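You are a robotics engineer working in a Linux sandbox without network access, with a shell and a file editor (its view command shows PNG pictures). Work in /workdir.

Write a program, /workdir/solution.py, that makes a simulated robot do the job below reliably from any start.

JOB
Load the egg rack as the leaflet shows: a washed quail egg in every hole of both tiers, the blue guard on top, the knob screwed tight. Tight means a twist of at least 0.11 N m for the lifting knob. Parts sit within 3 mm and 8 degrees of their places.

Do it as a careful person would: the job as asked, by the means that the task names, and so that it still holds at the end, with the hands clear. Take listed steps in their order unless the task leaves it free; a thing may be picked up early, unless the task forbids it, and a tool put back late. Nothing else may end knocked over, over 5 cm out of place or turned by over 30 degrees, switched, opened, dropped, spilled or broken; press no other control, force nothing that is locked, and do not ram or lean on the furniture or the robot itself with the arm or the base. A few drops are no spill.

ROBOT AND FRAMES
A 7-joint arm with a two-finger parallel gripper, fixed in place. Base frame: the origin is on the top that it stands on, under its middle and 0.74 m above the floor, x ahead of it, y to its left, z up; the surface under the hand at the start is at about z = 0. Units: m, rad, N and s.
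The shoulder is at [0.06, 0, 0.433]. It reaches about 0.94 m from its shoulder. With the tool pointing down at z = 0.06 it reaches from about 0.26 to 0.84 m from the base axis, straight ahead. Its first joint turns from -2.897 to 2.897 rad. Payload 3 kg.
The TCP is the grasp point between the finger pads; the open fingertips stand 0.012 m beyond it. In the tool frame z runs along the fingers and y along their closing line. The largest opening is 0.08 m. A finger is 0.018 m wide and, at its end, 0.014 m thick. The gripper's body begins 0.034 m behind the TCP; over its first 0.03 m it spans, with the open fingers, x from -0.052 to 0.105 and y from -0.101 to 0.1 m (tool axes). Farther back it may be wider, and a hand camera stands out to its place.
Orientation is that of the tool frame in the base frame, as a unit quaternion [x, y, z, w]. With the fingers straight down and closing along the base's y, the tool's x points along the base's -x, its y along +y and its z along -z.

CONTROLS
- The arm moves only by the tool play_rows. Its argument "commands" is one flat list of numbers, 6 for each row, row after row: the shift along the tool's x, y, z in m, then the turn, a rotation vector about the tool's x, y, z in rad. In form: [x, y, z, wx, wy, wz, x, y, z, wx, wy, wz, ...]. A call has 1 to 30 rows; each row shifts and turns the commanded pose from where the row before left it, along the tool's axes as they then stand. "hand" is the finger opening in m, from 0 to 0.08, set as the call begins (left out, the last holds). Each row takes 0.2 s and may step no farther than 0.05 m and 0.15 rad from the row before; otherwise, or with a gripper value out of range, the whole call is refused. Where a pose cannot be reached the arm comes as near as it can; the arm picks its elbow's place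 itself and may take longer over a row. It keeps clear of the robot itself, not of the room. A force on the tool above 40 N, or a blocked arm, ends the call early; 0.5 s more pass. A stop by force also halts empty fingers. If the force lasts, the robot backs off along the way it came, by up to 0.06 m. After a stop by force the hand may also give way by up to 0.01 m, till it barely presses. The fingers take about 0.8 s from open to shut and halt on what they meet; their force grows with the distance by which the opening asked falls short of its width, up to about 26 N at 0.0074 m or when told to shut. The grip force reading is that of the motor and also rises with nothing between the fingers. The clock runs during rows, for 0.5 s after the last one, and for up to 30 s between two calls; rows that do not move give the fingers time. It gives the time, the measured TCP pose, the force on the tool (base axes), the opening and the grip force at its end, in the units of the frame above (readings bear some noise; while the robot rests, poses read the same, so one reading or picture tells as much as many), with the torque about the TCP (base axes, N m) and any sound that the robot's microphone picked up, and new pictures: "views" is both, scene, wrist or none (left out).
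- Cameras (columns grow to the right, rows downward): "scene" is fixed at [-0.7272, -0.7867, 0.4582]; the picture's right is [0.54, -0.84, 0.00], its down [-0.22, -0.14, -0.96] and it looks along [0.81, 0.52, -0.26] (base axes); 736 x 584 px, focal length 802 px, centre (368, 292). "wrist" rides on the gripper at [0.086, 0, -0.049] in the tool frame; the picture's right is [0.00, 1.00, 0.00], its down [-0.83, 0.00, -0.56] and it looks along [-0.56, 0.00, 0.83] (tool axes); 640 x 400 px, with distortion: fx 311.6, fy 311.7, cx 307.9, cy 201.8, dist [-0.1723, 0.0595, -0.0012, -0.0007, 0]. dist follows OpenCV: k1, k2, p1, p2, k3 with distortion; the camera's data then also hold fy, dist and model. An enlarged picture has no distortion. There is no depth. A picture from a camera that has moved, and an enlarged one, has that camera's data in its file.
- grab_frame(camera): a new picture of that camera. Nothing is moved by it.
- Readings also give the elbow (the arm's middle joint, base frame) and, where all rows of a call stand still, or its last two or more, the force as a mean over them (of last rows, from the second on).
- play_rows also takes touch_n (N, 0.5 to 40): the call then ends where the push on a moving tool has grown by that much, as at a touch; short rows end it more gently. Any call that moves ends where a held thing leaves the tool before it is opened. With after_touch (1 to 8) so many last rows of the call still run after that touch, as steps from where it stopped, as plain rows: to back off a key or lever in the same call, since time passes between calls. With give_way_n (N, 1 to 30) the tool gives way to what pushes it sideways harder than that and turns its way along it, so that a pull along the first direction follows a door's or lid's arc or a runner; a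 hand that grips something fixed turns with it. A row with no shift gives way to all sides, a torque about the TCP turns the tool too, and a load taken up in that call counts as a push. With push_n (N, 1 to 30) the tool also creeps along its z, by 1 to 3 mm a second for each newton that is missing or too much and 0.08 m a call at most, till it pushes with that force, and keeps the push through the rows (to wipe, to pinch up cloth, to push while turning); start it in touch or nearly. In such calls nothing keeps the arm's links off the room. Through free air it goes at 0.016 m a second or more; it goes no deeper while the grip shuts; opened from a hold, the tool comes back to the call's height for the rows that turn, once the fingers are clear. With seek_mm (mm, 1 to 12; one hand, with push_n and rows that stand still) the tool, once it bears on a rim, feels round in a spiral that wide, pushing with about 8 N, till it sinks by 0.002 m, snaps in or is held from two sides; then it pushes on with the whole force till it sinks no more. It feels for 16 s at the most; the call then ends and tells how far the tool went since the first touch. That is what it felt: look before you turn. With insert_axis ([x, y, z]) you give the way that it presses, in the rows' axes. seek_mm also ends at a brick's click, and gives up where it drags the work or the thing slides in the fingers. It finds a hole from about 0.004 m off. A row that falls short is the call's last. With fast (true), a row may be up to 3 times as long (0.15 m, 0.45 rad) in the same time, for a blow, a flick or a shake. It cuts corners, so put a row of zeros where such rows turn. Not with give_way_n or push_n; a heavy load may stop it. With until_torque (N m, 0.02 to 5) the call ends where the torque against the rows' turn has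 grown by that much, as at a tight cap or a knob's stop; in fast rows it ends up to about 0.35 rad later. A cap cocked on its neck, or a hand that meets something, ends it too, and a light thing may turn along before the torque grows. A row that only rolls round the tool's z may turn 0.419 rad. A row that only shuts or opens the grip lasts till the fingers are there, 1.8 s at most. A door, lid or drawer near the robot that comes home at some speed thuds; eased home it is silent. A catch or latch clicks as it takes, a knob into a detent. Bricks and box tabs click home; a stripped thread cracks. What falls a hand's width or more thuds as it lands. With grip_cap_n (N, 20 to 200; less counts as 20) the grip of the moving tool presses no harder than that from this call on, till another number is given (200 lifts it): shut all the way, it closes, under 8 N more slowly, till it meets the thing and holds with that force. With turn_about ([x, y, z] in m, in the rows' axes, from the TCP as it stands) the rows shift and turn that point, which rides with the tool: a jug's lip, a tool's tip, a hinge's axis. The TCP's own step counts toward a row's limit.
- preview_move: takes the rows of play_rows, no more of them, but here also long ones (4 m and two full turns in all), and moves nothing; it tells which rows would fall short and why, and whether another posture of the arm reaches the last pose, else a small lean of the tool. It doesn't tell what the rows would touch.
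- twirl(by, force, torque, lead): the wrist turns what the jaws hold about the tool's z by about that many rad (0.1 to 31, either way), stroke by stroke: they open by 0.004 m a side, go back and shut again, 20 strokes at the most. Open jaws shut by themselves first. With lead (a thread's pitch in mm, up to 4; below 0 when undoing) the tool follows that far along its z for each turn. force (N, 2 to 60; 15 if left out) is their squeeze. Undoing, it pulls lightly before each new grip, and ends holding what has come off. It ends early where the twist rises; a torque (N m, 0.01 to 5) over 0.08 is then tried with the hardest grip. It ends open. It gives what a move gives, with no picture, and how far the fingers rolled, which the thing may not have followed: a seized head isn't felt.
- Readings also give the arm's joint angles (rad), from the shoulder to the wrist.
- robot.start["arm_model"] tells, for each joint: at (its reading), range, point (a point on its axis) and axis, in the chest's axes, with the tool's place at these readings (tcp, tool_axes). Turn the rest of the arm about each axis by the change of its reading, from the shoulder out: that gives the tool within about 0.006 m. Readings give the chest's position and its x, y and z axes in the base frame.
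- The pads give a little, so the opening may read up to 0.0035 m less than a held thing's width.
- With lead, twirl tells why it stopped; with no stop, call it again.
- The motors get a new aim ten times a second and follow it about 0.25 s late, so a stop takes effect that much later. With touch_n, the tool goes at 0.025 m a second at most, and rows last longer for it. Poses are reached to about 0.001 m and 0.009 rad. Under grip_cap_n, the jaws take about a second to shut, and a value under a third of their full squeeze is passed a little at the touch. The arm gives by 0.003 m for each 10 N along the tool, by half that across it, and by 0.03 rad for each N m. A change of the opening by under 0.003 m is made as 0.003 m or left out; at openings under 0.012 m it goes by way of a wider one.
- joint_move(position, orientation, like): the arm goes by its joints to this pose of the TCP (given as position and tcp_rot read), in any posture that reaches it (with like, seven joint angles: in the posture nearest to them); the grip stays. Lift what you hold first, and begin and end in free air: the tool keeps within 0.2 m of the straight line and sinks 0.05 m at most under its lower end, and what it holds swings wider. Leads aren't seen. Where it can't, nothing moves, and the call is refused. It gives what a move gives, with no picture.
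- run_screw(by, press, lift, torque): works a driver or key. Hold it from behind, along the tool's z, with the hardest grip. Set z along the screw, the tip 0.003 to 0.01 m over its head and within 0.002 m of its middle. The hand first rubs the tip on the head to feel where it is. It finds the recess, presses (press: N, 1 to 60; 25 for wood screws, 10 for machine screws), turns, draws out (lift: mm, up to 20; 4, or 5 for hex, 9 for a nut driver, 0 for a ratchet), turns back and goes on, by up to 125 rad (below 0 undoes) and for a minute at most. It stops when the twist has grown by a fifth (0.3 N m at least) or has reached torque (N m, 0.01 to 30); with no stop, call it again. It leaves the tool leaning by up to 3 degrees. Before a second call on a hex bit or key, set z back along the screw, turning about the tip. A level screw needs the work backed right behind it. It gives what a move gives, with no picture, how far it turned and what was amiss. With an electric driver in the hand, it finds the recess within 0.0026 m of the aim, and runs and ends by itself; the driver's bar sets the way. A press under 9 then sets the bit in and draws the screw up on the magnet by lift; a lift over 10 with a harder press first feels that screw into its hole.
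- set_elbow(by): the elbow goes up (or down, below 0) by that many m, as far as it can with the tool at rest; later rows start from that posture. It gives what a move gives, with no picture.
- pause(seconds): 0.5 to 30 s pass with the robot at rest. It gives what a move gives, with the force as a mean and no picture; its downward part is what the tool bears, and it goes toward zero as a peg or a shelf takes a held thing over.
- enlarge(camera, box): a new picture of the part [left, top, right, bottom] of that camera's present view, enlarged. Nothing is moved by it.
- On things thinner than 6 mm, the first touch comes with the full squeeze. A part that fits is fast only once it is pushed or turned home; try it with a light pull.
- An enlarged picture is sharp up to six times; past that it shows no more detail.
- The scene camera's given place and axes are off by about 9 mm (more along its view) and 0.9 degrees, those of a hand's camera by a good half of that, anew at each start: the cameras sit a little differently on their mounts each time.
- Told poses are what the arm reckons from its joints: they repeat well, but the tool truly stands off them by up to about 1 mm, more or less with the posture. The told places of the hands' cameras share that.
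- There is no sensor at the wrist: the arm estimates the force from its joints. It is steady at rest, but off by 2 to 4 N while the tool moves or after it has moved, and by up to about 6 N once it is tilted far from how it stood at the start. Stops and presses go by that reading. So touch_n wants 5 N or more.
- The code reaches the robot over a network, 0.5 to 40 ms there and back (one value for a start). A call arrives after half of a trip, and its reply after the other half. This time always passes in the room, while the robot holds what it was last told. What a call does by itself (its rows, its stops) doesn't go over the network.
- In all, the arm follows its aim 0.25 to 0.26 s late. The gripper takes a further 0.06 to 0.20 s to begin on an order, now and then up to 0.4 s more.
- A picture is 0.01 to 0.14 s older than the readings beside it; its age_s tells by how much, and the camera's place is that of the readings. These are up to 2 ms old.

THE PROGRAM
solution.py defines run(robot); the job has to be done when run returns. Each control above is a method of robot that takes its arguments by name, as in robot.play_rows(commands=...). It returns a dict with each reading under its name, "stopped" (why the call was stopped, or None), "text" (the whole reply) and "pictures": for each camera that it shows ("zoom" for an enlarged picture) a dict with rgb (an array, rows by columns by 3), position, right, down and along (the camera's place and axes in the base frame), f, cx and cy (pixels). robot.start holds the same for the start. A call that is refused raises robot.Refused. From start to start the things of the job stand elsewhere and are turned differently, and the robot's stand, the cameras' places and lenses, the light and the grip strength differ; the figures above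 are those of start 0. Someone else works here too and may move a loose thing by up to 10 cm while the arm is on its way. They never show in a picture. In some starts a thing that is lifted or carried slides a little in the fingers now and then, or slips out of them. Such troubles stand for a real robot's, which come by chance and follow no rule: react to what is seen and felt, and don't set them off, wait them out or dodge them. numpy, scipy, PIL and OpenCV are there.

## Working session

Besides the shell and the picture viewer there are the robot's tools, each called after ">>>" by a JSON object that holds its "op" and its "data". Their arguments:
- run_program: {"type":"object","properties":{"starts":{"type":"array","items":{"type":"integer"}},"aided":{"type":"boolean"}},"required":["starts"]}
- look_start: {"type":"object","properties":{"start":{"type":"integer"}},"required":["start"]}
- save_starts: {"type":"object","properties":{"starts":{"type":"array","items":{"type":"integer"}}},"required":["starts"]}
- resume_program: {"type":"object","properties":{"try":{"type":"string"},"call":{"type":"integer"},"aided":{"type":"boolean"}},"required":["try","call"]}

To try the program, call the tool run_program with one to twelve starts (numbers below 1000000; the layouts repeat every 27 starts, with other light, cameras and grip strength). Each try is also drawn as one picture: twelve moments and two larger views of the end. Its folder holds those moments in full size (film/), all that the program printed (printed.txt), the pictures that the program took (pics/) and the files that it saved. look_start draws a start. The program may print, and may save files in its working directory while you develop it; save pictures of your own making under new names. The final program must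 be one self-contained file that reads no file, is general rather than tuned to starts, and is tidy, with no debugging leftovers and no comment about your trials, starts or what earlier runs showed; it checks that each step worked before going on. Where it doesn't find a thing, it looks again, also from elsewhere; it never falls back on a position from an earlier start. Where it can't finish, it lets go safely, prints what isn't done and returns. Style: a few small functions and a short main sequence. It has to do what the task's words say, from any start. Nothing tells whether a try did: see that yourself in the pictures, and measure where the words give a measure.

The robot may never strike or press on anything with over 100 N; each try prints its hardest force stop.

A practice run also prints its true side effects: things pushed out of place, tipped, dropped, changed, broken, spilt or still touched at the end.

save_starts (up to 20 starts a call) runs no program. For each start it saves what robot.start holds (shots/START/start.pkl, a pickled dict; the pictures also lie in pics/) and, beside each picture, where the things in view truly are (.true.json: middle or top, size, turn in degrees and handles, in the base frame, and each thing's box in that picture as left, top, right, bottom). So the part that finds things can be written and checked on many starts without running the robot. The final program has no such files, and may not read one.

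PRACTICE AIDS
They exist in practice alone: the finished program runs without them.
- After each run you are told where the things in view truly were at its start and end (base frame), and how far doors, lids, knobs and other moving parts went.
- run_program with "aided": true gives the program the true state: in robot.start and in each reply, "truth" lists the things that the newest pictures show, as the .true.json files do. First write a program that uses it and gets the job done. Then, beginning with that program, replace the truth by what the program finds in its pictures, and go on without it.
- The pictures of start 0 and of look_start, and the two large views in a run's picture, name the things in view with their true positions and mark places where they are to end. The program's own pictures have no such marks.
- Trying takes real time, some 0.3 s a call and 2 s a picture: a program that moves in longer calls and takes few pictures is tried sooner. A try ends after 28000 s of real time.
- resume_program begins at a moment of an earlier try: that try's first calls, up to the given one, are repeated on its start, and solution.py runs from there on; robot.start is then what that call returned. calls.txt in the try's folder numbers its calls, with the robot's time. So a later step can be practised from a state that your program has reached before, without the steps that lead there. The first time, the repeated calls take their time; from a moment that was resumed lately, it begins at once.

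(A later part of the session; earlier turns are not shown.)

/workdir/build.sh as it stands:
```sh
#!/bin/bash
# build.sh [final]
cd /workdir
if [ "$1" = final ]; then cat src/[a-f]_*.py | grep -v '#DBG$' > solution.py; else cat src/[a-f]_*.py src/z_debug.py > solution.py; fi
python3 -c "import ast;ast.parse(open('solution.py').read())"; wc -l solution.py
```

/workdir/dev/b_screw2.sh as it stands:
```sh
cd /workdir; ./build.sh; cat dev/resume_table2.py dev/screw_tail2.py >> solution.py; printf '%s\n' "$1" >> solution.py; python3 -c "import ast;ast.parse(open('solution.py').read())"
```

>>> {"op": "resume_program", "data": {"try": "059_start224", "call": 618, "aided": true}}

```text
start 224: the program ran to its end; ended at 968 s after 106 calls; force stops 0; side effects: none; picture: runs/060_start224/film.png
truly, at the start (base frame, m): egg rack foot middle [0.327, -0.157, 0.067], turned 135.0 degrees; egg tier middle [0.131, -0.214, 0.027], turned -141.0 degrees; washed quail egg middle [0.458, 0.152, 0.03], turned -136.0 degrees; washed quail egg middle [0.421, 0.116, 0.03], turned -46.0 degrees; washed quail egg middle [0.383, 0.08, 0.03], turned 44.0 degrees; washed quail egg middle [0.345, 0.044, 0.03], turned 134.0 degrees; washed quail egg middle [0.494, 0.115, 0.03], turned -136.0 degrees; washed quail egg middle [0.457, 0.079, 0.03], turned -46.0 degrees; egg tier middle [0.007, -0.315, 0.027], turned -141.0 degrees; washed quail egg middle [0.419, 0.043, 0.03], turned 44.0 degrees; washed quail egg middle [0.382, 0.007, 0.03], turned 134.0 degrees; washed quail egg middle [0.53, 0.078, 0.03], turned -136.0 degrees; washed quail egg middle [0.493, 0.041, 0.03], turned -46.0 degrees; washed quail egg middle [0.455, 0.006, 0.03], turned 44.0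 degrees; washed quail egg middle [0.418, -0.031, 0.03], turned 134.0 degrees; orange spacer middle [0.116, -0.414, 0.018], turned 19.0 degrees
truly, at the end (base frame, m): egg rack foot middle [0.327, -0.157, 0.067], turned 135.0 degrees; egg tier middle [0.327, -0.157, 0.089], turned -44.0 degrees; washed quail egg middle [0.371, -0.143, 0.035], turned 174.0 degrees; washed quail egg middle [0.294, -0.125, 0.084], turned 124.0 degrees; washed quail egg middle [0.283, -0.169, 0.085], turned 11.0 degrees; egg tier middle [0.327, -0.157, 0.041], turned -42.0 degrees; washed quail egg middle [0.293, -0.127, 0.036], turned -126.0 degrees; washed quail egg middle [0.337, -0.112, 0.035], turned 174.0 degrees; washed quail egg middle [0.36, -0.189, 0.084], turned -142.0 degrees; washed quail egg middle [0.371, -0.144, 0.084], turned -3.0 degrees; washed quail egg middle [0.315, -0.201, 0.085], turned 111.0 degrees; washed quail egg middle [0.338, -0.112, 0.085], turned -135.0 degrees; blue egg guard middle [0.327, -0.157, 0.114], turned -108.0 degrees; lifting knob middle [0.327, -0.157, 0.137], turned 102.0 degrees; egg rack leaflet middle [0.553, -0.274, 0.133], turned -137.0 degrees; green egg board middle [0.441, 0.058, 0.016], turned -136.0 degrees
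before 113... 10213. knob [0.327, -0.157, 0.143] rack [0.327, -0.157] 135.0
after  116... 224461 knob [0.327, -0.157, 0.137] rack [0.327, -0.157] 135.0 turned 38.084157279013496

mounted 17 real 403 s, cpu 2 s
```

```bash
cd /workdir && dev/b_screw2.sh '
real_way = screwing_way
def screwing_way(rack, turn): return [shifted(p, (-0.001, 0.0007, 0)) for p in real_way(rack, turn)]
'
```

```text
1764 solution.py
```

>>> {"op": "resume_program", "data": {"try": "059_start224", "call": 618, "aided": true}}

```text
start 224: the program ran to its end; ended at 965 s after 106 calls; force stops 0; side effects: none; picture: runs/061_start224/film.png
truly, at the start (base frame, m): egg rack foot middle [0.327, -0.157, 0.067], turned 135.0 degrees; egg tier middle [0.131, -0.214, 0.027], turned -141.0 degrees; washed quail egg middle [0.458, 0.152, 0.03], turned -136.0 degrees; washed quail egg middle [0.421, 0.116, 0.03], turned -46.0 degrees; washed quail egg middle [0.383, 0.08, 0.03], turned 44.0 degrees; washed quail egg middle [0.345, 0.044, 0.03], turned 134.0 degrees; washed quail egg middle [0.494, 0.115, 0.03], turned -136.0 degrees; washed quail egg middle [0.457, 0.079, 0.03], turned -46.0 degrees; egg tier middle [0.007, -0.315, 0.027], turned -141.0 degrees; washed quail egg middle [0.419, 0.043, 0.03], turned 44.0 degrees; washed quail egg middle [0.382, 0.007, 0.03], turned 134.0 degrees; washed quail egg middle [0.53, 0.078, 0.03], turned -136.0 degrees; washed quail egg middle [0.493, 0.041, 0.03], turned -46.0 degrees; washed quail egg middle [0.455, 0.006, 0.03], turned 44.0 degrees; washed quail egg middle [0.418, -0.031, 0.03], turned 134.0 degrees; orange spacer middle [0.116, -0.414, 0.018], turned 19.0 degrees
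truly, at the end (base frame, m): egg rack foot middle [0.327, -0.156, 0.067], turned 136.0 degrees; egg tier middle [0.327, -0.156, 0.089], turned -44.0 degrees; washed quail egg middle [0.371, -0.142, 0.035], turned 175.0 degrees; washed quail egg middle [0.294, -0.124, 0.084], turned 125.0 degrees; washed quail egg middle [0.283, -0.169, 0.085], turned 12.0 degrees; egg tier middle [0.327, -0.156, 0.041], turned -42.0 degrees; washed quail egg middle [0.293, -0.126, 0.036], turned -125.0 degrees; washed quail egg middle [0.336, -0.111, 0.035], turned 175.0 degrees; washed quail egg middle [0.36, -0.188, 0.084], turned -142.0 degrees; washed quail egg middle [0.371, -0.144, 0.084], turned -3.0 degrees; washed quail egg middle [0.315, -0.201, 0.085], turned 112.0 degrees; washed quail egg middle [0.338, -0.112, 0.085], turned -135.0 degrees; blue egg guard middle [0.327, -0.156, 0.114], turned -107.0 degrees; lifting knob middle [0.327, -0.156, 0.137], turned 102.0 degrees; egg rack leaflet middle [0.553, -0.274, 0.133], turned -137.0 degrees; green egg board middle [0.441, 0.058, 0.016], turned -136.0 degrees
before 113... 10213. knob [0.327, -0.157, 0.143] rack [0.327, -0.157] 135.0
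after  126... 114461 knob [0.327, -0.156, 0.137] rack [0.327, -0.156] 136.0 turned 38.07227860019526

mounted 17 real 170 s, cpu 1 s
```

```bash
cd /workdir && for r in 060 061; do grep stroke runs/${r}_start224/log.txt | cut -c1-62 | awk 'NR%2==1'; echo; done
```

```text
  8   stroke 1.90 [-3.20 1.90 10.80] [0.18 0.56 -1.13] [1.20 0
 16   stroke 5.70 [-3.20 1.80 7.70] [0.38 0.56 -1.23] [1.19 0.
 24   stroke 9.51 [-2.50 2.20 6.30] [0.58 0.56 -0.74] [1.19 0.
 37   stroke 13.31 [-5.10 7.90 11.10] [-0.82 -0.06 -0.65] [1.1
 45   stroke 17.11 [-5.50 6.80 9.00] [-0.72 -0.06 -0.35] [1.18
 58   stroke 20.91 [-0.50 3.50 8.50] [-0.32 0.65 -0.67] [1.16 
 66   stroke 24.73 [-3.10 4.60 11.00] [-0.02 0.35 0.33] [1.15 
 74   stroke 28.54 [-1.40 5.30 10.00] [-0.02 0.35 0.32] [1.14 
 87   stroke 32.37 [-3.00 3.00 11.00] [0.35 0.55 -0.69] [1.12 
 95   stroke 36.19 [-2.20 5.50 10.10] [0.06 0.55 -0.20] [1.12 

  8   stroke 1.91 [-1.50 7.30 11.30] [0.67 -0.14 0.48] [1.21 0
 16   stroke 5.71 [-1.80 4.30 8.00] [0.37 -0.04 0.78] [1.20 0.
 24   stroke 9.52 [-3.10 4.70 11.90] [0.58 0.16 1.57] [1.20 0.
 37   stroke 13.32 [1.10 3.40 9.50] [1.26 0.31 -0.15] [1.18 0.
 45   stroke 17.13 [1.00 3.30 9.40] [1.26 0.21 0.05] [1.18 0.8
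 58   stroke 20.95 [0.40 8.50 8.50] [0.88 0.00 -0.97] [1.16 0.
 66   stroke 24.77 [-2.10 6.90 12.20] [0.39 -0.20 -0.57] [1.15
 74   stroke 28.59 [1.00 7.30 8.50] [0.29 -0.10 -0.18] [1.15 0
 87   stroke 32.39 [2.00 1.40 10.90] [1.37 -0.30 -0.30] [1.13 
 95   stroke 36.19 [5.00 0.40 7.30] [1.97 -0.40 -0.10] [1.12 0
```

```bash
cd /workdir && ls && cat dev/b_screw2.sh && wc -l src/*.py && cat src/f_job.py
```

```text
build.sh
dev
pics
runs
shots
solution.py
src
src_011
src_014
src_018
src_021
src_022
src_025
src_026
src_027
src_028
src_029
src_030
src_031
start0
v
cd /workdir; ./build.sh; cat dev/resume_table2.py dev/screw_tail2.py >> solution.py; printf '%s\n' "$1" >> solution.py; python3 -c "import ast;ast.parse(open('solution.py').read())"
   88 src/a_head.py
  257 src/b_shapes.py
  306 src/c_vision.py
  266 src/d_arm.py
  307 src/e_cell.py
  495 src/f_job.py
   45 src/z_debug.py
 1764 total
# ---------------------------------------------------------------- handling

KNOB_TWIST = 0.25           # N m; well over what counts as tight, as the reading is rough
THREAD_LENGTH = 0.0053      # the knob meets its thread this far above its seat,
THREAD_TURN = 38.1          # and is tight after about this much of a turn
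STROKE = 2.0
ATTEMPTS = 10


def grasp_on(shape, turn, lean, offset=0.0):
    """The tool's pose for gripping a part, in the part's frame."""
    tool = attitude(turn, lean)
    pads = polar(offset, turn, shape.tips + 0.009 * (np.cos(lean) + abs(np.sin(lean))))
    return shifted(tool, pads - apply(tool, PAD))


def raised_for(part, grasp):
    """How far the hand has to stay above its grasp of a leaning part, lest a fingertip touch what that rests on."""
    tips = np.array(list(product(*finger_boxes(part.shape.opening)[0].T)))
    lowest = apply(part.pose @ grasp, np.vstack([tips, tips * [1, -1, 1]]))[:, 2].min()
    floor = part.middle()[2] - 0.0072 if part.shape is EGG else part.shape.underside(part.pose) + 0.0025
    return max(0.0, floor - lowest)


def endwise(grip):
    """Whether the fingers are on the two ends of a part that lies on its side."""
    return abs(grip[1, 2]) > 0.7


def misfit(shape, grip, opening):
    """How far the fingers' opening is from what it would read with the part between them."""
    return abs(opening - shape.height - 0.001) - 0.002 if endwise(grip) else abs(opening - shape.width + 0.001)


def overturn(shape, grip):
    """By how much the hand falls short of holding a toppled part upright, when it leans as far as it may."""
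    lean = np.pi if endwise(grip) else np.arctan2(grip[0, 2], -grip[2, 2])
    return np.clip(lean, -20 * DEG, 45 * DEG) - lean if shape.tilts else 0.0


def awkward(part):
    """Whether the part in the hand has to be taken anew before it can go on."""
    if part.shape is KNOB:
        return part.pose[2, 2] > -np.cos(7 * DEG) or abs(part.pose[0, 3]) > 0.003
    return abs(overturn(part.shape, part.pose)) > 10 * DEG


def backed(tool, distance):
    return tool @ frame((0, 0, -distance))


def picking_way(part, grasp):
    """In along the fingers, up, and out from under the arm's plate."""
    tool = shifted(part.pose @ grasp, raised_for(part, grasp) * UP)
    away = np.r_[part.pose[:2, 3] - np.clip(part.pose[:2, 3], *STAND), 0]
    gap = np.linalg.norm(away) + 1e-9
    out = away / gap * max(0, part.shape.radius + 0.03 - gap)
    return [backed(tool, 0.08), backed(tool, 0.02), tool,
            shifted(tool, 0.04 * UP), shifted(tool, 0.04 * UP + out), shifted(tool, 0.08 * UP + out)]


def rate_picking(bench, part, grasps):
    costs, postures = bench.planner(part.shape.opening, part).rate([picking_way(part, grasp) for grasp in grasps])
    raised = np.array([raised_for(part, grasp) for grasp in grasps])
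    return np.where(raised < 0.008, costs + 150 * raised, np.inf), postures


def placing_way(shape, place, grip):
    """Down from over the post, and back along the fingers."""
    seat = place @ inv(grip)
    above = shifted(seat, ((0.135 if shape is EGG else STUD_TOP + 0.025) - place[2, 3]) * UP)
    if shape is not EGG and tilt_of(seat) < 20 * DEG:       # the palm stops short of the stud
        seat[2, 3] = max(seat[2, 3], STUD_TOP - 0.029)
    return [above, (above + seat) / 2, seat, backed(seat, 0.015), backed(seat, 0.045)] + [above] * (shape is EGG)


def places_for(bench, shape, slot):
    """The poses in which a part may go into a slot of the rack."""
    turns = bench.post_yaw + np.arange(6) * SIXTH if shape.period else YAWS
    return [frame(apply(bench.rack.pose, slot), turn * UP) for turn in turns]


def rate_placing(bench, shape, slot, grip, without=None):
    ways = [placing_way(shape, place, grip) for place in places_for(bench, shape, slot)]
    return bench.planner(shape.width + 0.006, without).rate(ways)


def choose_grasp(bench, parts, slot, leans):
    """The part, and the way to take it, that is clearest where it lies and, if that can be had, at the rack."""
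    best, shape = (np.inf,), parts[0].shape
    turns = np.arange(12) * 30 * DEG if shape.period else YAWS[::2 if shape is EGG else 1]
    for lean, offset in product(np.array(leans) * DEG, [0] if shape is EGG else [0, 0.004, -0.004]):
        dislike = (2 * abs(lean - leans[0] * DEG) + 150 * abs(offset)) * (10 if shape is KNOB else 1)
        if dislike > best[0]:
            continue
        grasps = [grasp_on(shape, turn, lean, offset) for turn in turns]
        placing = [min(20, *rate_placing(bench, shape, slot, inv(grasp), parts[0])[0]) + dislike + extra
                   for grasp, extra in zip(grasps[:2 if shape.period else 1], (0, 0.3))]
        for part in (part for part in parts if min(placing) < best[0]):
            costs, postures = rate_picking(bench, part, grasps)
            costs += np.resize(placing, len(turns))
            k = costs.argmin()
            if costs[k] < best[0]:
                best = (costs[k], part, grasps[k], postures[k])
                more = (min(placing), part.pose, 'yaw', turns[k] / DEG, 'lean', lean / DEG, postures[k], 'offset', offset * 1000) #DBG
    log('grasp', shape.name, *([best[0], *more] if len(best) > 1 else ['none'])) #DBG
    if len(best) == 1:
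        raise Lost("there is no clear way to take the " + shape.name)
    return best[1:]


def choose_rescue(bench, part):
    """The way to take a toppled part from which the hand can turn it most nearly upright; failing that, its ends."""
    heading, grasps = np.arctan2(-part.pose[0, 1], part.pose[1, 1]), []
    for turn, lean in product(YAWS[::9 if tilt_of(part.pose) > 1 else 2], range(-20, 40, 5)):
        grasp = inv(part.pose) @ attitude(heading + turn, lean * DEG)
        waist = part.shape.height / 2 if endwise(inv(grasp)) else part.shape.height - 0.008
        grasps.append(shifted(grasp, waist * UP - apply(grasp, PAD)))
    costs, postures = rate_picking(bench, part, grasps)
    k = np.argmin(costs + [10 * abs(overturn(part.shape, inv(grasp))) for grasp in grasps])
    log('rescue', part.shape.name, costs[k], part.pose @ grasps[k], overturn(part.shape, inv(grasps[k])) / DEG, postures[k]) #DBG
    if not np.isfinite(costs[k]):
        raise Lost("there is no clear way to take the toppled " + part.shape.name)
    return part, grasps[k], postures[k]


def pick(bench, parts, slot, leans):
    arm, shape = bench.arm, parts[0].shape
    toppled = shape.tilts and parts[0].pose[2, 2] < 0.5
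    part, grasp, posture = choose_rescue(bench, parts[0]) if toppled else choose_grasp(bench, parts, slot, leans)
    bench.travel(posture)
    axis = part.pose[:3, 2]
    if bench.sight(part) > 0.02:
        raise Lost("the " + shape.name + " is not where it was")
    if axis @ part.pose[:3, 2] < np.cos(7 * DEG):
        raise Trouble("the " + shape.name + " lies another way than was thought")
    way = picking_way(part, grasp)
    log('  raised', raised_for(part, grasp) * 1000) if raised_for(part, grasp) else 0 #DBG
    if not arm.reaches(way):
        raise Trouble("the " + shape.name + " is out of reach")
    bench.check(arm.move(backed(way[2], 0.055), backed(way[2], 0.03), step=0.015, hand=shape.opening))
    if arm.move(way[2], step=0.005, touch_n=10) or np.linalg.norm((arm.pose - way[2])[:3, 3]) > 0.004:
        arm.move(way[1], way[0], step=0.015)
        raise Lost("the fingers don't get round the " + shape.name)
    log('  at grasp', (arm.pose[:3, 3] - way[2][:3, 3]) * 1000, arm.force) #DBG
    grip = inv(arm.pose) @ part.pose
    grip[1, 3] -= apply(grip, shape.height / 2 * UP)[1]
    arm.grip(0.0, grip_cap_n=20 if shape is EGG else 200)
    log('  gripped', arm.opening * 1000, arm.force) #DBG
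    if misfit(shape, grip, arm.opening) > 0.003:
        arm.grip(max(shape.opening, arm.opening + 0.006))
        arm.move(way[1], way[0], step=0.015)
        raise Lost("the fingers missed the " + shape.name)
    if part in bench.loose:
        bench.loose.remove(part)
        bench.taken_from = np.r_[part.middle()[:2], shape.underside(part.pose)]
    bench.held = Thing(shape, grip, part.skin)
    bench.check(arm.move(*way[3:], step=0.015))


def bring(bench, slot):
    """Carry the held part over its slot, and measure it and the rack there. Gives its place."""
    arm, shape = bench.arm, bench.held.shape
    costs, postures = rate_placing(bench, shape, slot, bench.held.pose)
    k = costs.argmin()
    log('place', costs[k], postures[k]) #DBG
    if not np.isfinite(costs[k]):
        set_down(bench)
        raise Trouble("there is no clear way to put the " + shape.name + " on")
    if shape is TIER:
        above = arm.forward(postures[k][None])[0][0]
        bench.face(apply(bench.rack.pose, 0.12 * UP), (0.17, 0.2, 0.24), [shifted(above, -above[:3, 3])])
    else:
        bench.travel(postures[k])
    try:
        bench.check_rack()
    except Trouble:
        if not bench.mounted and room_for_rack(bench).any():
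            set_down(bench)
            make_room(bench)
        raise
    if shape is TIER:
        bench.travel(postures[k])
    bench.measure_held()
    if awkward(bench.held):
        raise Trouble("the " + shape.name + " has slid in the fingers")
    return places_for(bench, shape, slot)[k]


def lower(bench, place):
    """Set the held part down in its place. Where it can be pressed home, it has to be felt to bear."""
    arm, shape = bench.arm, bench.held.shape
    above, _, seat, *_ = placing_way(shape, place, bench.held.pose)
    home = place @ inv(bench.held.pose)
    near = shifted(home, (0.008 if shape is EGG else STUD_TOP + 0.008 - place[2, 3]) * UP)
    bench.check(arm.move(above, step=0.01) or arm.move(near, step=0.015))
    press = 0.0005 if shape is EGG or seat[2, 3] > home[2, 3] + 0.001 else 0.0045
    for _ in range(1 if shape is EGG else 2):
        arm.move(shifted(seat, -press * UP), step=0.004, touch_n=8)
        log('  lowered', shape.name, (arm.pose[:3, 3] - seat[:3, 3]) * 1000, arm.force) #DBG
        if shape is KNOB and arm.pose[2, 3] > seat[2, 3] + 0.003:
            arm.note(bench.robot.play_rows(commands=[0.0] * 30, push_n=8, seek_mm=2))
        if -0.003 < arm.pose[2, 3] - seat[2, 3] < (0.0015 if shape is EGG and bench.attempt < 2 else 0.003):
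            return
    bench.picture() #DBG
    arm.move(shifted(arm.pose, (above[2, 3] - arm.pose[2, 3]) * UP), step=0.008)
    raise Trouble("the " + shape.name + " does not come to rest in its place")


def screwing_way(rack, turn):
    """Down to the knob, and round with it."""
    start = shifted(attitude(turn, 0), apply(rack.pose, (KNOB_SEAT + 0.027) * UP))
    return [backed(start, 0.07)] + [start @ frame(turn=angle * UP) for angle in np.linspace(0, STROKE, 6)]


def stroke(bench, start, angle, **until):
    """Turn the knob, pressing on it so that its thread takes and the rack stays. Tells whether it resisted."""
    arm, pressed = bench.arm, backed(start, -0.003)
    end = pressed @ frame(THREAD_LENGTH * angle / THREAD_TURN * UP, angle * UP)
    arm.grip(0.0, grip_cap_n=20)
    if abs(arm.opening - KNOB.width) > 0.004:
        arm.grip(KNOB.opening)
        raise Lost("the fingers missed the knob")
    stopped = arm.move(pressed, end, aim=start, **until)
    bench.turned += wrapped(yaw_of(start) - yaw_of(arm.pose))
    log('  stroke', bench.turned, arm.force, (arm.pose - start)[:3, 3] * 1000, arm.joints) #DBG
    arm.grip(KNOB.opening)
    if stopped and "torque grew" in stopped:
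        return True
    bench.check(stopped or arm.move(start, aim=end))
    return False


def strokes(bench, turn, angles, **until):
    """Go down to the knob, turn it by these angles, and see how far the rack went along. Tells whether it resisted."""
    arm, yaw = bench.arm, yaw_of(bench.rack.pose)
    above, start, *_ = screwing_way(bench.rack, turn)
    try:
        bench.check(arm.move(above, hand=KNOB.opening) or arm.move(start, step=0.005, touch_n=10))
        resisted = any(stroke(bench, start, angle, **until) for angle in angles)
    finally:
        arm.move(above, step=0.01)
    bench.check_rack()
    bench.turned -= wrapped(yaw - yaw_of(bench.rack.pose), SIXTH)
    log('  followed', wrapped(yaw - yaw_of(bench.rack.pose), SIXTH) / DEG, bench.turned) #DBG
    return resisted


def screw(bench):
    """Turn the knob down its thread, till it is felt to be tight and seen to be down."""
    ways = [screwing_way(bench.rack, turn) for turn in YAWS]
    costs, postures = bench.planner(KNOB.opening).rate(ways, POSTURES + SWIVELLED)
    k = costs.argmin()
    log('screw', costs[k], postures[k], np.linalg.svd(joint_rates(*bench.arm.forward(postures[k][None])), compute_uv=False)[:, -1] * 100) #DBG
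    if not np.isfinite(costs[k]):
        raise Trouble("there is no clear way to turn the knob")
    bench.travel(postures[k])
    bench.check_rack()
    for _ in range(8):
        left = THREAD_TURN - bench.turned
        if left > 0.2:
            count = int(left / STROKE) + 1
            strokes(bench, YAWS[k], [left / count] * min(count, 5))
        elif strokes(bench, YAWS[k], [0.5], until_torque=KNOB_TWIST):
            pose = bench.seek_on_post(KNOB, KNOB_SEAT)
            if pose is None or pose[2, 3] > KNOB_SEAT + 0.002:
                raise Trouble("the knob is not seen to be down")
            return
    raise Trouble("the knob does not get tight")


def let_go(bench, place):
    arm, part = bench.arm, bench.held
    way = placing_way(part.shape, place, inv(arm.pose) @ place)
    arm.grip(part.shape.opening)
    bench.held = None
    bench.mount_part(Thing(part.shape, place, part.skin))
    bench.check(arm.move(way[3], step=0.005) or arm.move(*way[4:]))


def confirm(bench, part):
    """Check that a part sits in its place, and give its pose. One that doesn't is wanted again."""
    pose = bench.inspect(part)
    if pose is None:
        with suppress(Trouble):
            bench.measure_rack()
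        pose = bench.inspect(part)
    if pose is None:
        bench.unmount(part)
        raise Lost("can't see the " + part.shape.name + " in its place")
    return pose


def take_out(bench, egg, pose, leans):
    """Lift an egg out of its hole again."""
    bench.unmount(egg)
    try:
        pick(bench, [Thing(EGG, pose, egg.skin)], egg.pose[:3, 3], (*leans, -10, -25))
    finally:
        if not bench.held:
            bench.mount_part(Thing(EGG, bench.rack.pose @ egg.pose, egg.skin))


def free_spots(bench, shape):
    """Spots of the tray with room for a part, the handiest first."""
    tray = bench.scenery[0]
    grid = apply(tray.pose, [(x, y, TRAY_TOP) for x, y in product(np.arange(-0.08, 0.09, 0.02), repeat=2)])
    room = ball_gaps(grid[:, None], shape.radius, np.vstack([thing.bulk() for thing in [tray, *bench.loose]]))
    handy = np.minimum(room, 0.04) - 0.1 * abs(np.linalg.norm(grid[:, :2] - SHOULDER, axis=1) - 0.4)
    return [grid[k] for k in np.argsort(-handy) if room[k] > 0.005]


def set_down(bench):
    """Stand an egg back where it came from, and another held part on the tray, as nearly upright as may be."""
    arm, shape, grip = bench.arm, bench.held.shape, bench.held.pose
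    spots = (free_spots(bench, shape)[:6] if shape is not EGG else []) or [bench.taken_from]
    tip = (attitude(0, 0) if endwise(grip) else inv(grip) @ frame(turn=(0, overturn(shape, grip), 0))) @ grip
    places = list(product(spots, YAWS[::2]))
    ways = [picking_way(Thing(shape, shape.resting(spot, frame(turn=yaw * UP) @ tip)), inv(grip))[::-1]
            for spot, yaw in places]
    costs, postures = bench.planner(shape.opening).rate(ways)
    k = costs.argmin()
    if not np.isfinite(costs[k]):
        raise Trouble("there is no clear way to set the " + shape.name + " down")
    bench.travel(postures[k])
    bench.check(arm.move(*ways[k][1:3], step=0.015))
    arm.move(shifted(ways[k][3], -0.001 * UP), step=0.004, touch_n=8)
    log('set down', ways[k][3] @ grip, (arm.pose - ways[k][3])[:3, 3] * 1000, arm.force) #DBG
    arm.grip(shape.opening)
    bench.loose.append(Thing(shape, frame(places[k][0], places[k][1] * UP), bench.held.skin))
    bench.held = None
    bench.check(arm.move(*ways[k][4:], step=0.015))


def room_for_rack(bench):
    """A short shift that gives the rack room toward the arm and the leaflet, and keeps off the other things."""
    tray, board, leaflet, _ = bench.scenery
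    others = [thing.bulk()[:, :3] for thing in [*bench.loose, leaflet]]
    others += [apply(thing.pose, thing.shape.outline(None)[:, 0]) for thing in (tray, board)]
    lengths = np.r_[0, 0.015:0.11:0.01][:, None]
    shifts = polar(lengths, YAWS)
    spots = bench.rack.pose[:3, 3] + shifts
    gaps = np.linalg.norm(spots[:, :, None, :2] - np.vstack(others)[:, :2], axis=3).min(2)
    reach = np.linalg.norm(spots[..., :2] - SHOULDER, axis=2)
    lack = np.maximum(0, 0.305 - reach) + np.maximum(0, apply(inv(leaflet.pose), spots)[..., 0] + 0.13)
    costs = 2 * lack + np.maximum(0, 0.325 - reach) + 0.2 * lengths + 1.2 * np.maximum(0, lengths - 0.035)
    costs[np.minimum.accumulate(gaps) < min(0.08, gaps[0, 0])] = np.inf
    return shifts.reshape(-1, 3)[costs.argmin()] * (lack[0, 0] > 0)


def make_room(bench):
    """Move the rack a little, if it stands where the arm can't work over it."""
    bench.measure_rack()
    arm, rack, shift = bench.arm, bench.rack, room_for_rack(bench)
    if not shift.any():
        return
    goal = shifted(rack.pose, shift)
    grasps = [rack.pose @ grasp_on(rack.shape, turn * SIXTH, 45 * DEG) for turn in range(6)]
    ways = [[backed(grasp, 0.08), grasp, shifted(grasp, 0.005 * UP), shifted(grasp, 0.005 * UP + shift),
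             shifted(grasp, shift), backed(shifted(grasp, shift), 0.05)] for grasp in grasps]
    costs, postures = bench.planner(0.035, without=rack).rate(ways)
    way = ways[costs.argmin()]
    log('room', rack.pose, shift * 1000, costs.min(), postures[costs.argmin()]) #DBG
    if not np.isfinite(costs.min()):
        raise Trouble("there is no clear way to take the rack")
    bench.travel(postures[costs.argmin()])
    if bench.sight(rack) > 0.003:
        raise Trouble("the rack is not where it was")
    stopped = arm.move(backed(way[1], 0.03), step=0.015, hand=0.035) or arm.move(way[1], step=0.005, touch_n=10)
    if not stopped:
        arm.grip(0.0, grip_cap_n=200)
        log('  gripped', arm.opening * 1000, arm.force) #DBG
        if abs(arm.opening - rack.shape.width) < 0.003 and not arm.move(*way[2:4], step=0.005):
            arm.move(way[4], step=0.002)
            rack.pose = goal
        arm.grip(0.035)
    bench.check(arm.move(backed(arm.pose, 0.08), step=0.015))
    bench.measure_rack()
    if apart(rack.pose, goal) > 0.012:
        raise Trouble("the rack has not come along")


def fetch(bench, shape, slot, leans):
    """Have a part of this shape in the hand, in a grip that will do."""
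    if bench.held and bench.attempt in (3, 6):
        set_down(bench)
    for _ in range(3):
        if not bench.held:
            if not bench.stocked:
                bench.take_stock()
            pick(bench, [part for part in bench.loose if part.shape is shape], slot, leans)
        if not awkward(bench.held):
            return
        set_down(bench)
    raise Trouble("can't get a good grip of the " + shape.name)


def check_post(bench, shape, slot, leans):
    """A missing part may have fallen onto the post: there it stays if it is home, or else is taken up again."""
    pose = bench.seek_on_post(shape, slot[2])
    if pose is None:
        return
    place = min(places_for(bench, shape, slot), key=lambda place: abs(place - pose).max())
    if np.linalg.norm((pose - place)[:3, 3]) < 0.002:
        bench.mount_part(Thing(shape, place))
    else:
        pick(bench, [Thing(shape, pose)], slot, leans)


def put_on(bench, shape, slot, leans):
    """Bring a part to its slot of the rack. The hand leans by one of these angles (degrees), at best the first."""
    if bench.attempt and not (bench.stocked or bench.held or bench.in_slot(slot) or shape is EGG):
        check_post(bench, shape, slot, leans)
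    if not bench.in_slot(slot):
        fetch(bench, shape, slot, leans)
        place = bring(bench, slot)
        lower(bench, place)
        let_go(bench, place)
    return confirm(bench, bench.in_slot(slot))


def stand_egg(bench, slot, leans, limit):
    """Have an egg in a hole, askew by no more than the limit (degrees); later attempts allow a little more."""
    if bench.in_slot(slot):
        bench.look_down(apply(bench.rack.pose, slot[2] * UP))
    pose = put_on(bench, EGG, slot, leans)
    if tilt_of(pose) > (limit + 0.5 * bench.attempt) * DEG:
        take_out(bench, bench.in_slot(slot), pose, leans)
        raise Trouble("the egg stood askew")


def recover(bench, trouble):
    """Note what a trouble means: a part may have left the fingers, or not be where it was."""
    arm = bench.arm
    arm.rest()
    bench.picture() #DBG
    dropped = bench.held and misfit(bench.held.shape, bench.held.pose, arm.opening) > 0.006
    if dropped:
        bench.held = None
    if dropped or isinstance(trouble, Lost):
        bench.stocked = False
    if not bench.held and arm.opening < 0.03:
        arm.grip(0.035)


def persist(bench, step, *arguments):
    """Do a step, and try again where it doesn't work."""
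    for bench.attempt in range(ATTEMPTS):
        try:
            return step(bench, *arguments)
        except (Trouble, bench.robot.Refused) as trouble:
            log('TROUBLE', str(trouble)) #DBG
            recover(bench, trouble)
            reason = str(trouble)
    raise Trouble(reason)


def fill_tier(bench, level, leans):
    """Stand an egg in each hole, the nearest first. A second round rights any that has been shaken askew."""
    outward = np.arctan2(*(bench.rack.pose[:2, 3] - SHOULDER)[::-1])
    holes = round((outward - yaw_of(bench.rack.pose)) / SIXTH) + np.array([3, 4, 2, 5, 1, 0])
    for limit, slot in product((3.5, 4.5), polar(HOLE_CIRCLE, holes * SIXTH, level + EGG_IN_TIER)):
        persist(bench, stand_egg, slot, leans, limit)


def stand_back(bench):
    """Put down what the hand still holds, and take the hand out of the way."""
    if bench.held:
        set_down(bench)
    if bench.rack:
        bench.overview(bench.rack.pose[:3, 3])


def run(robot):
    bench = Bench(robot)
    try:
        persist(bench, Bench.get_bearings)
        persist(bench, Bench.take_stock)
        persist(bench, make_room)
        persist(bench, put_on, TIER, LOWER_SEAT * UP, (45, 0))
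        fill_tier(bench, LOWER_SEAT, (10, 20, 30, 45))
        persist(bench, put_on, SPACER, SPACER_SEAT * UP, (45, 15, 0))
        persist(bench, put_on, TIER, UPPER_SEAT * UP, (45, 0))
        fill_tier(bench, UPPER_SEAT, (0, 10, 20, 30, 45))
        persist(bench, put_on, GUARD, GUARD_SEAT * UP, (0,))
        persist(bench, put_on, KNOB, (KNOB_SEAT + THREAD_LENGTH) * UP, (0, 40))
        persist(bench, screw)
        print("The rack is loaded and its knob is tight.")
    except Trouble as trouble:
        missing = [f"put on {count} x {shape.name}" for shape, count in Counter(bench.wanted).items()]
        print(f"Not finished: {trouble}. Still to do:", ", ".join([*missing, "screw the knob tight."]))
    try:
        persist(bench, stand_back)
    except Trouble as trouble:
        print(f"The hand is not clear: {trouble}.")
```

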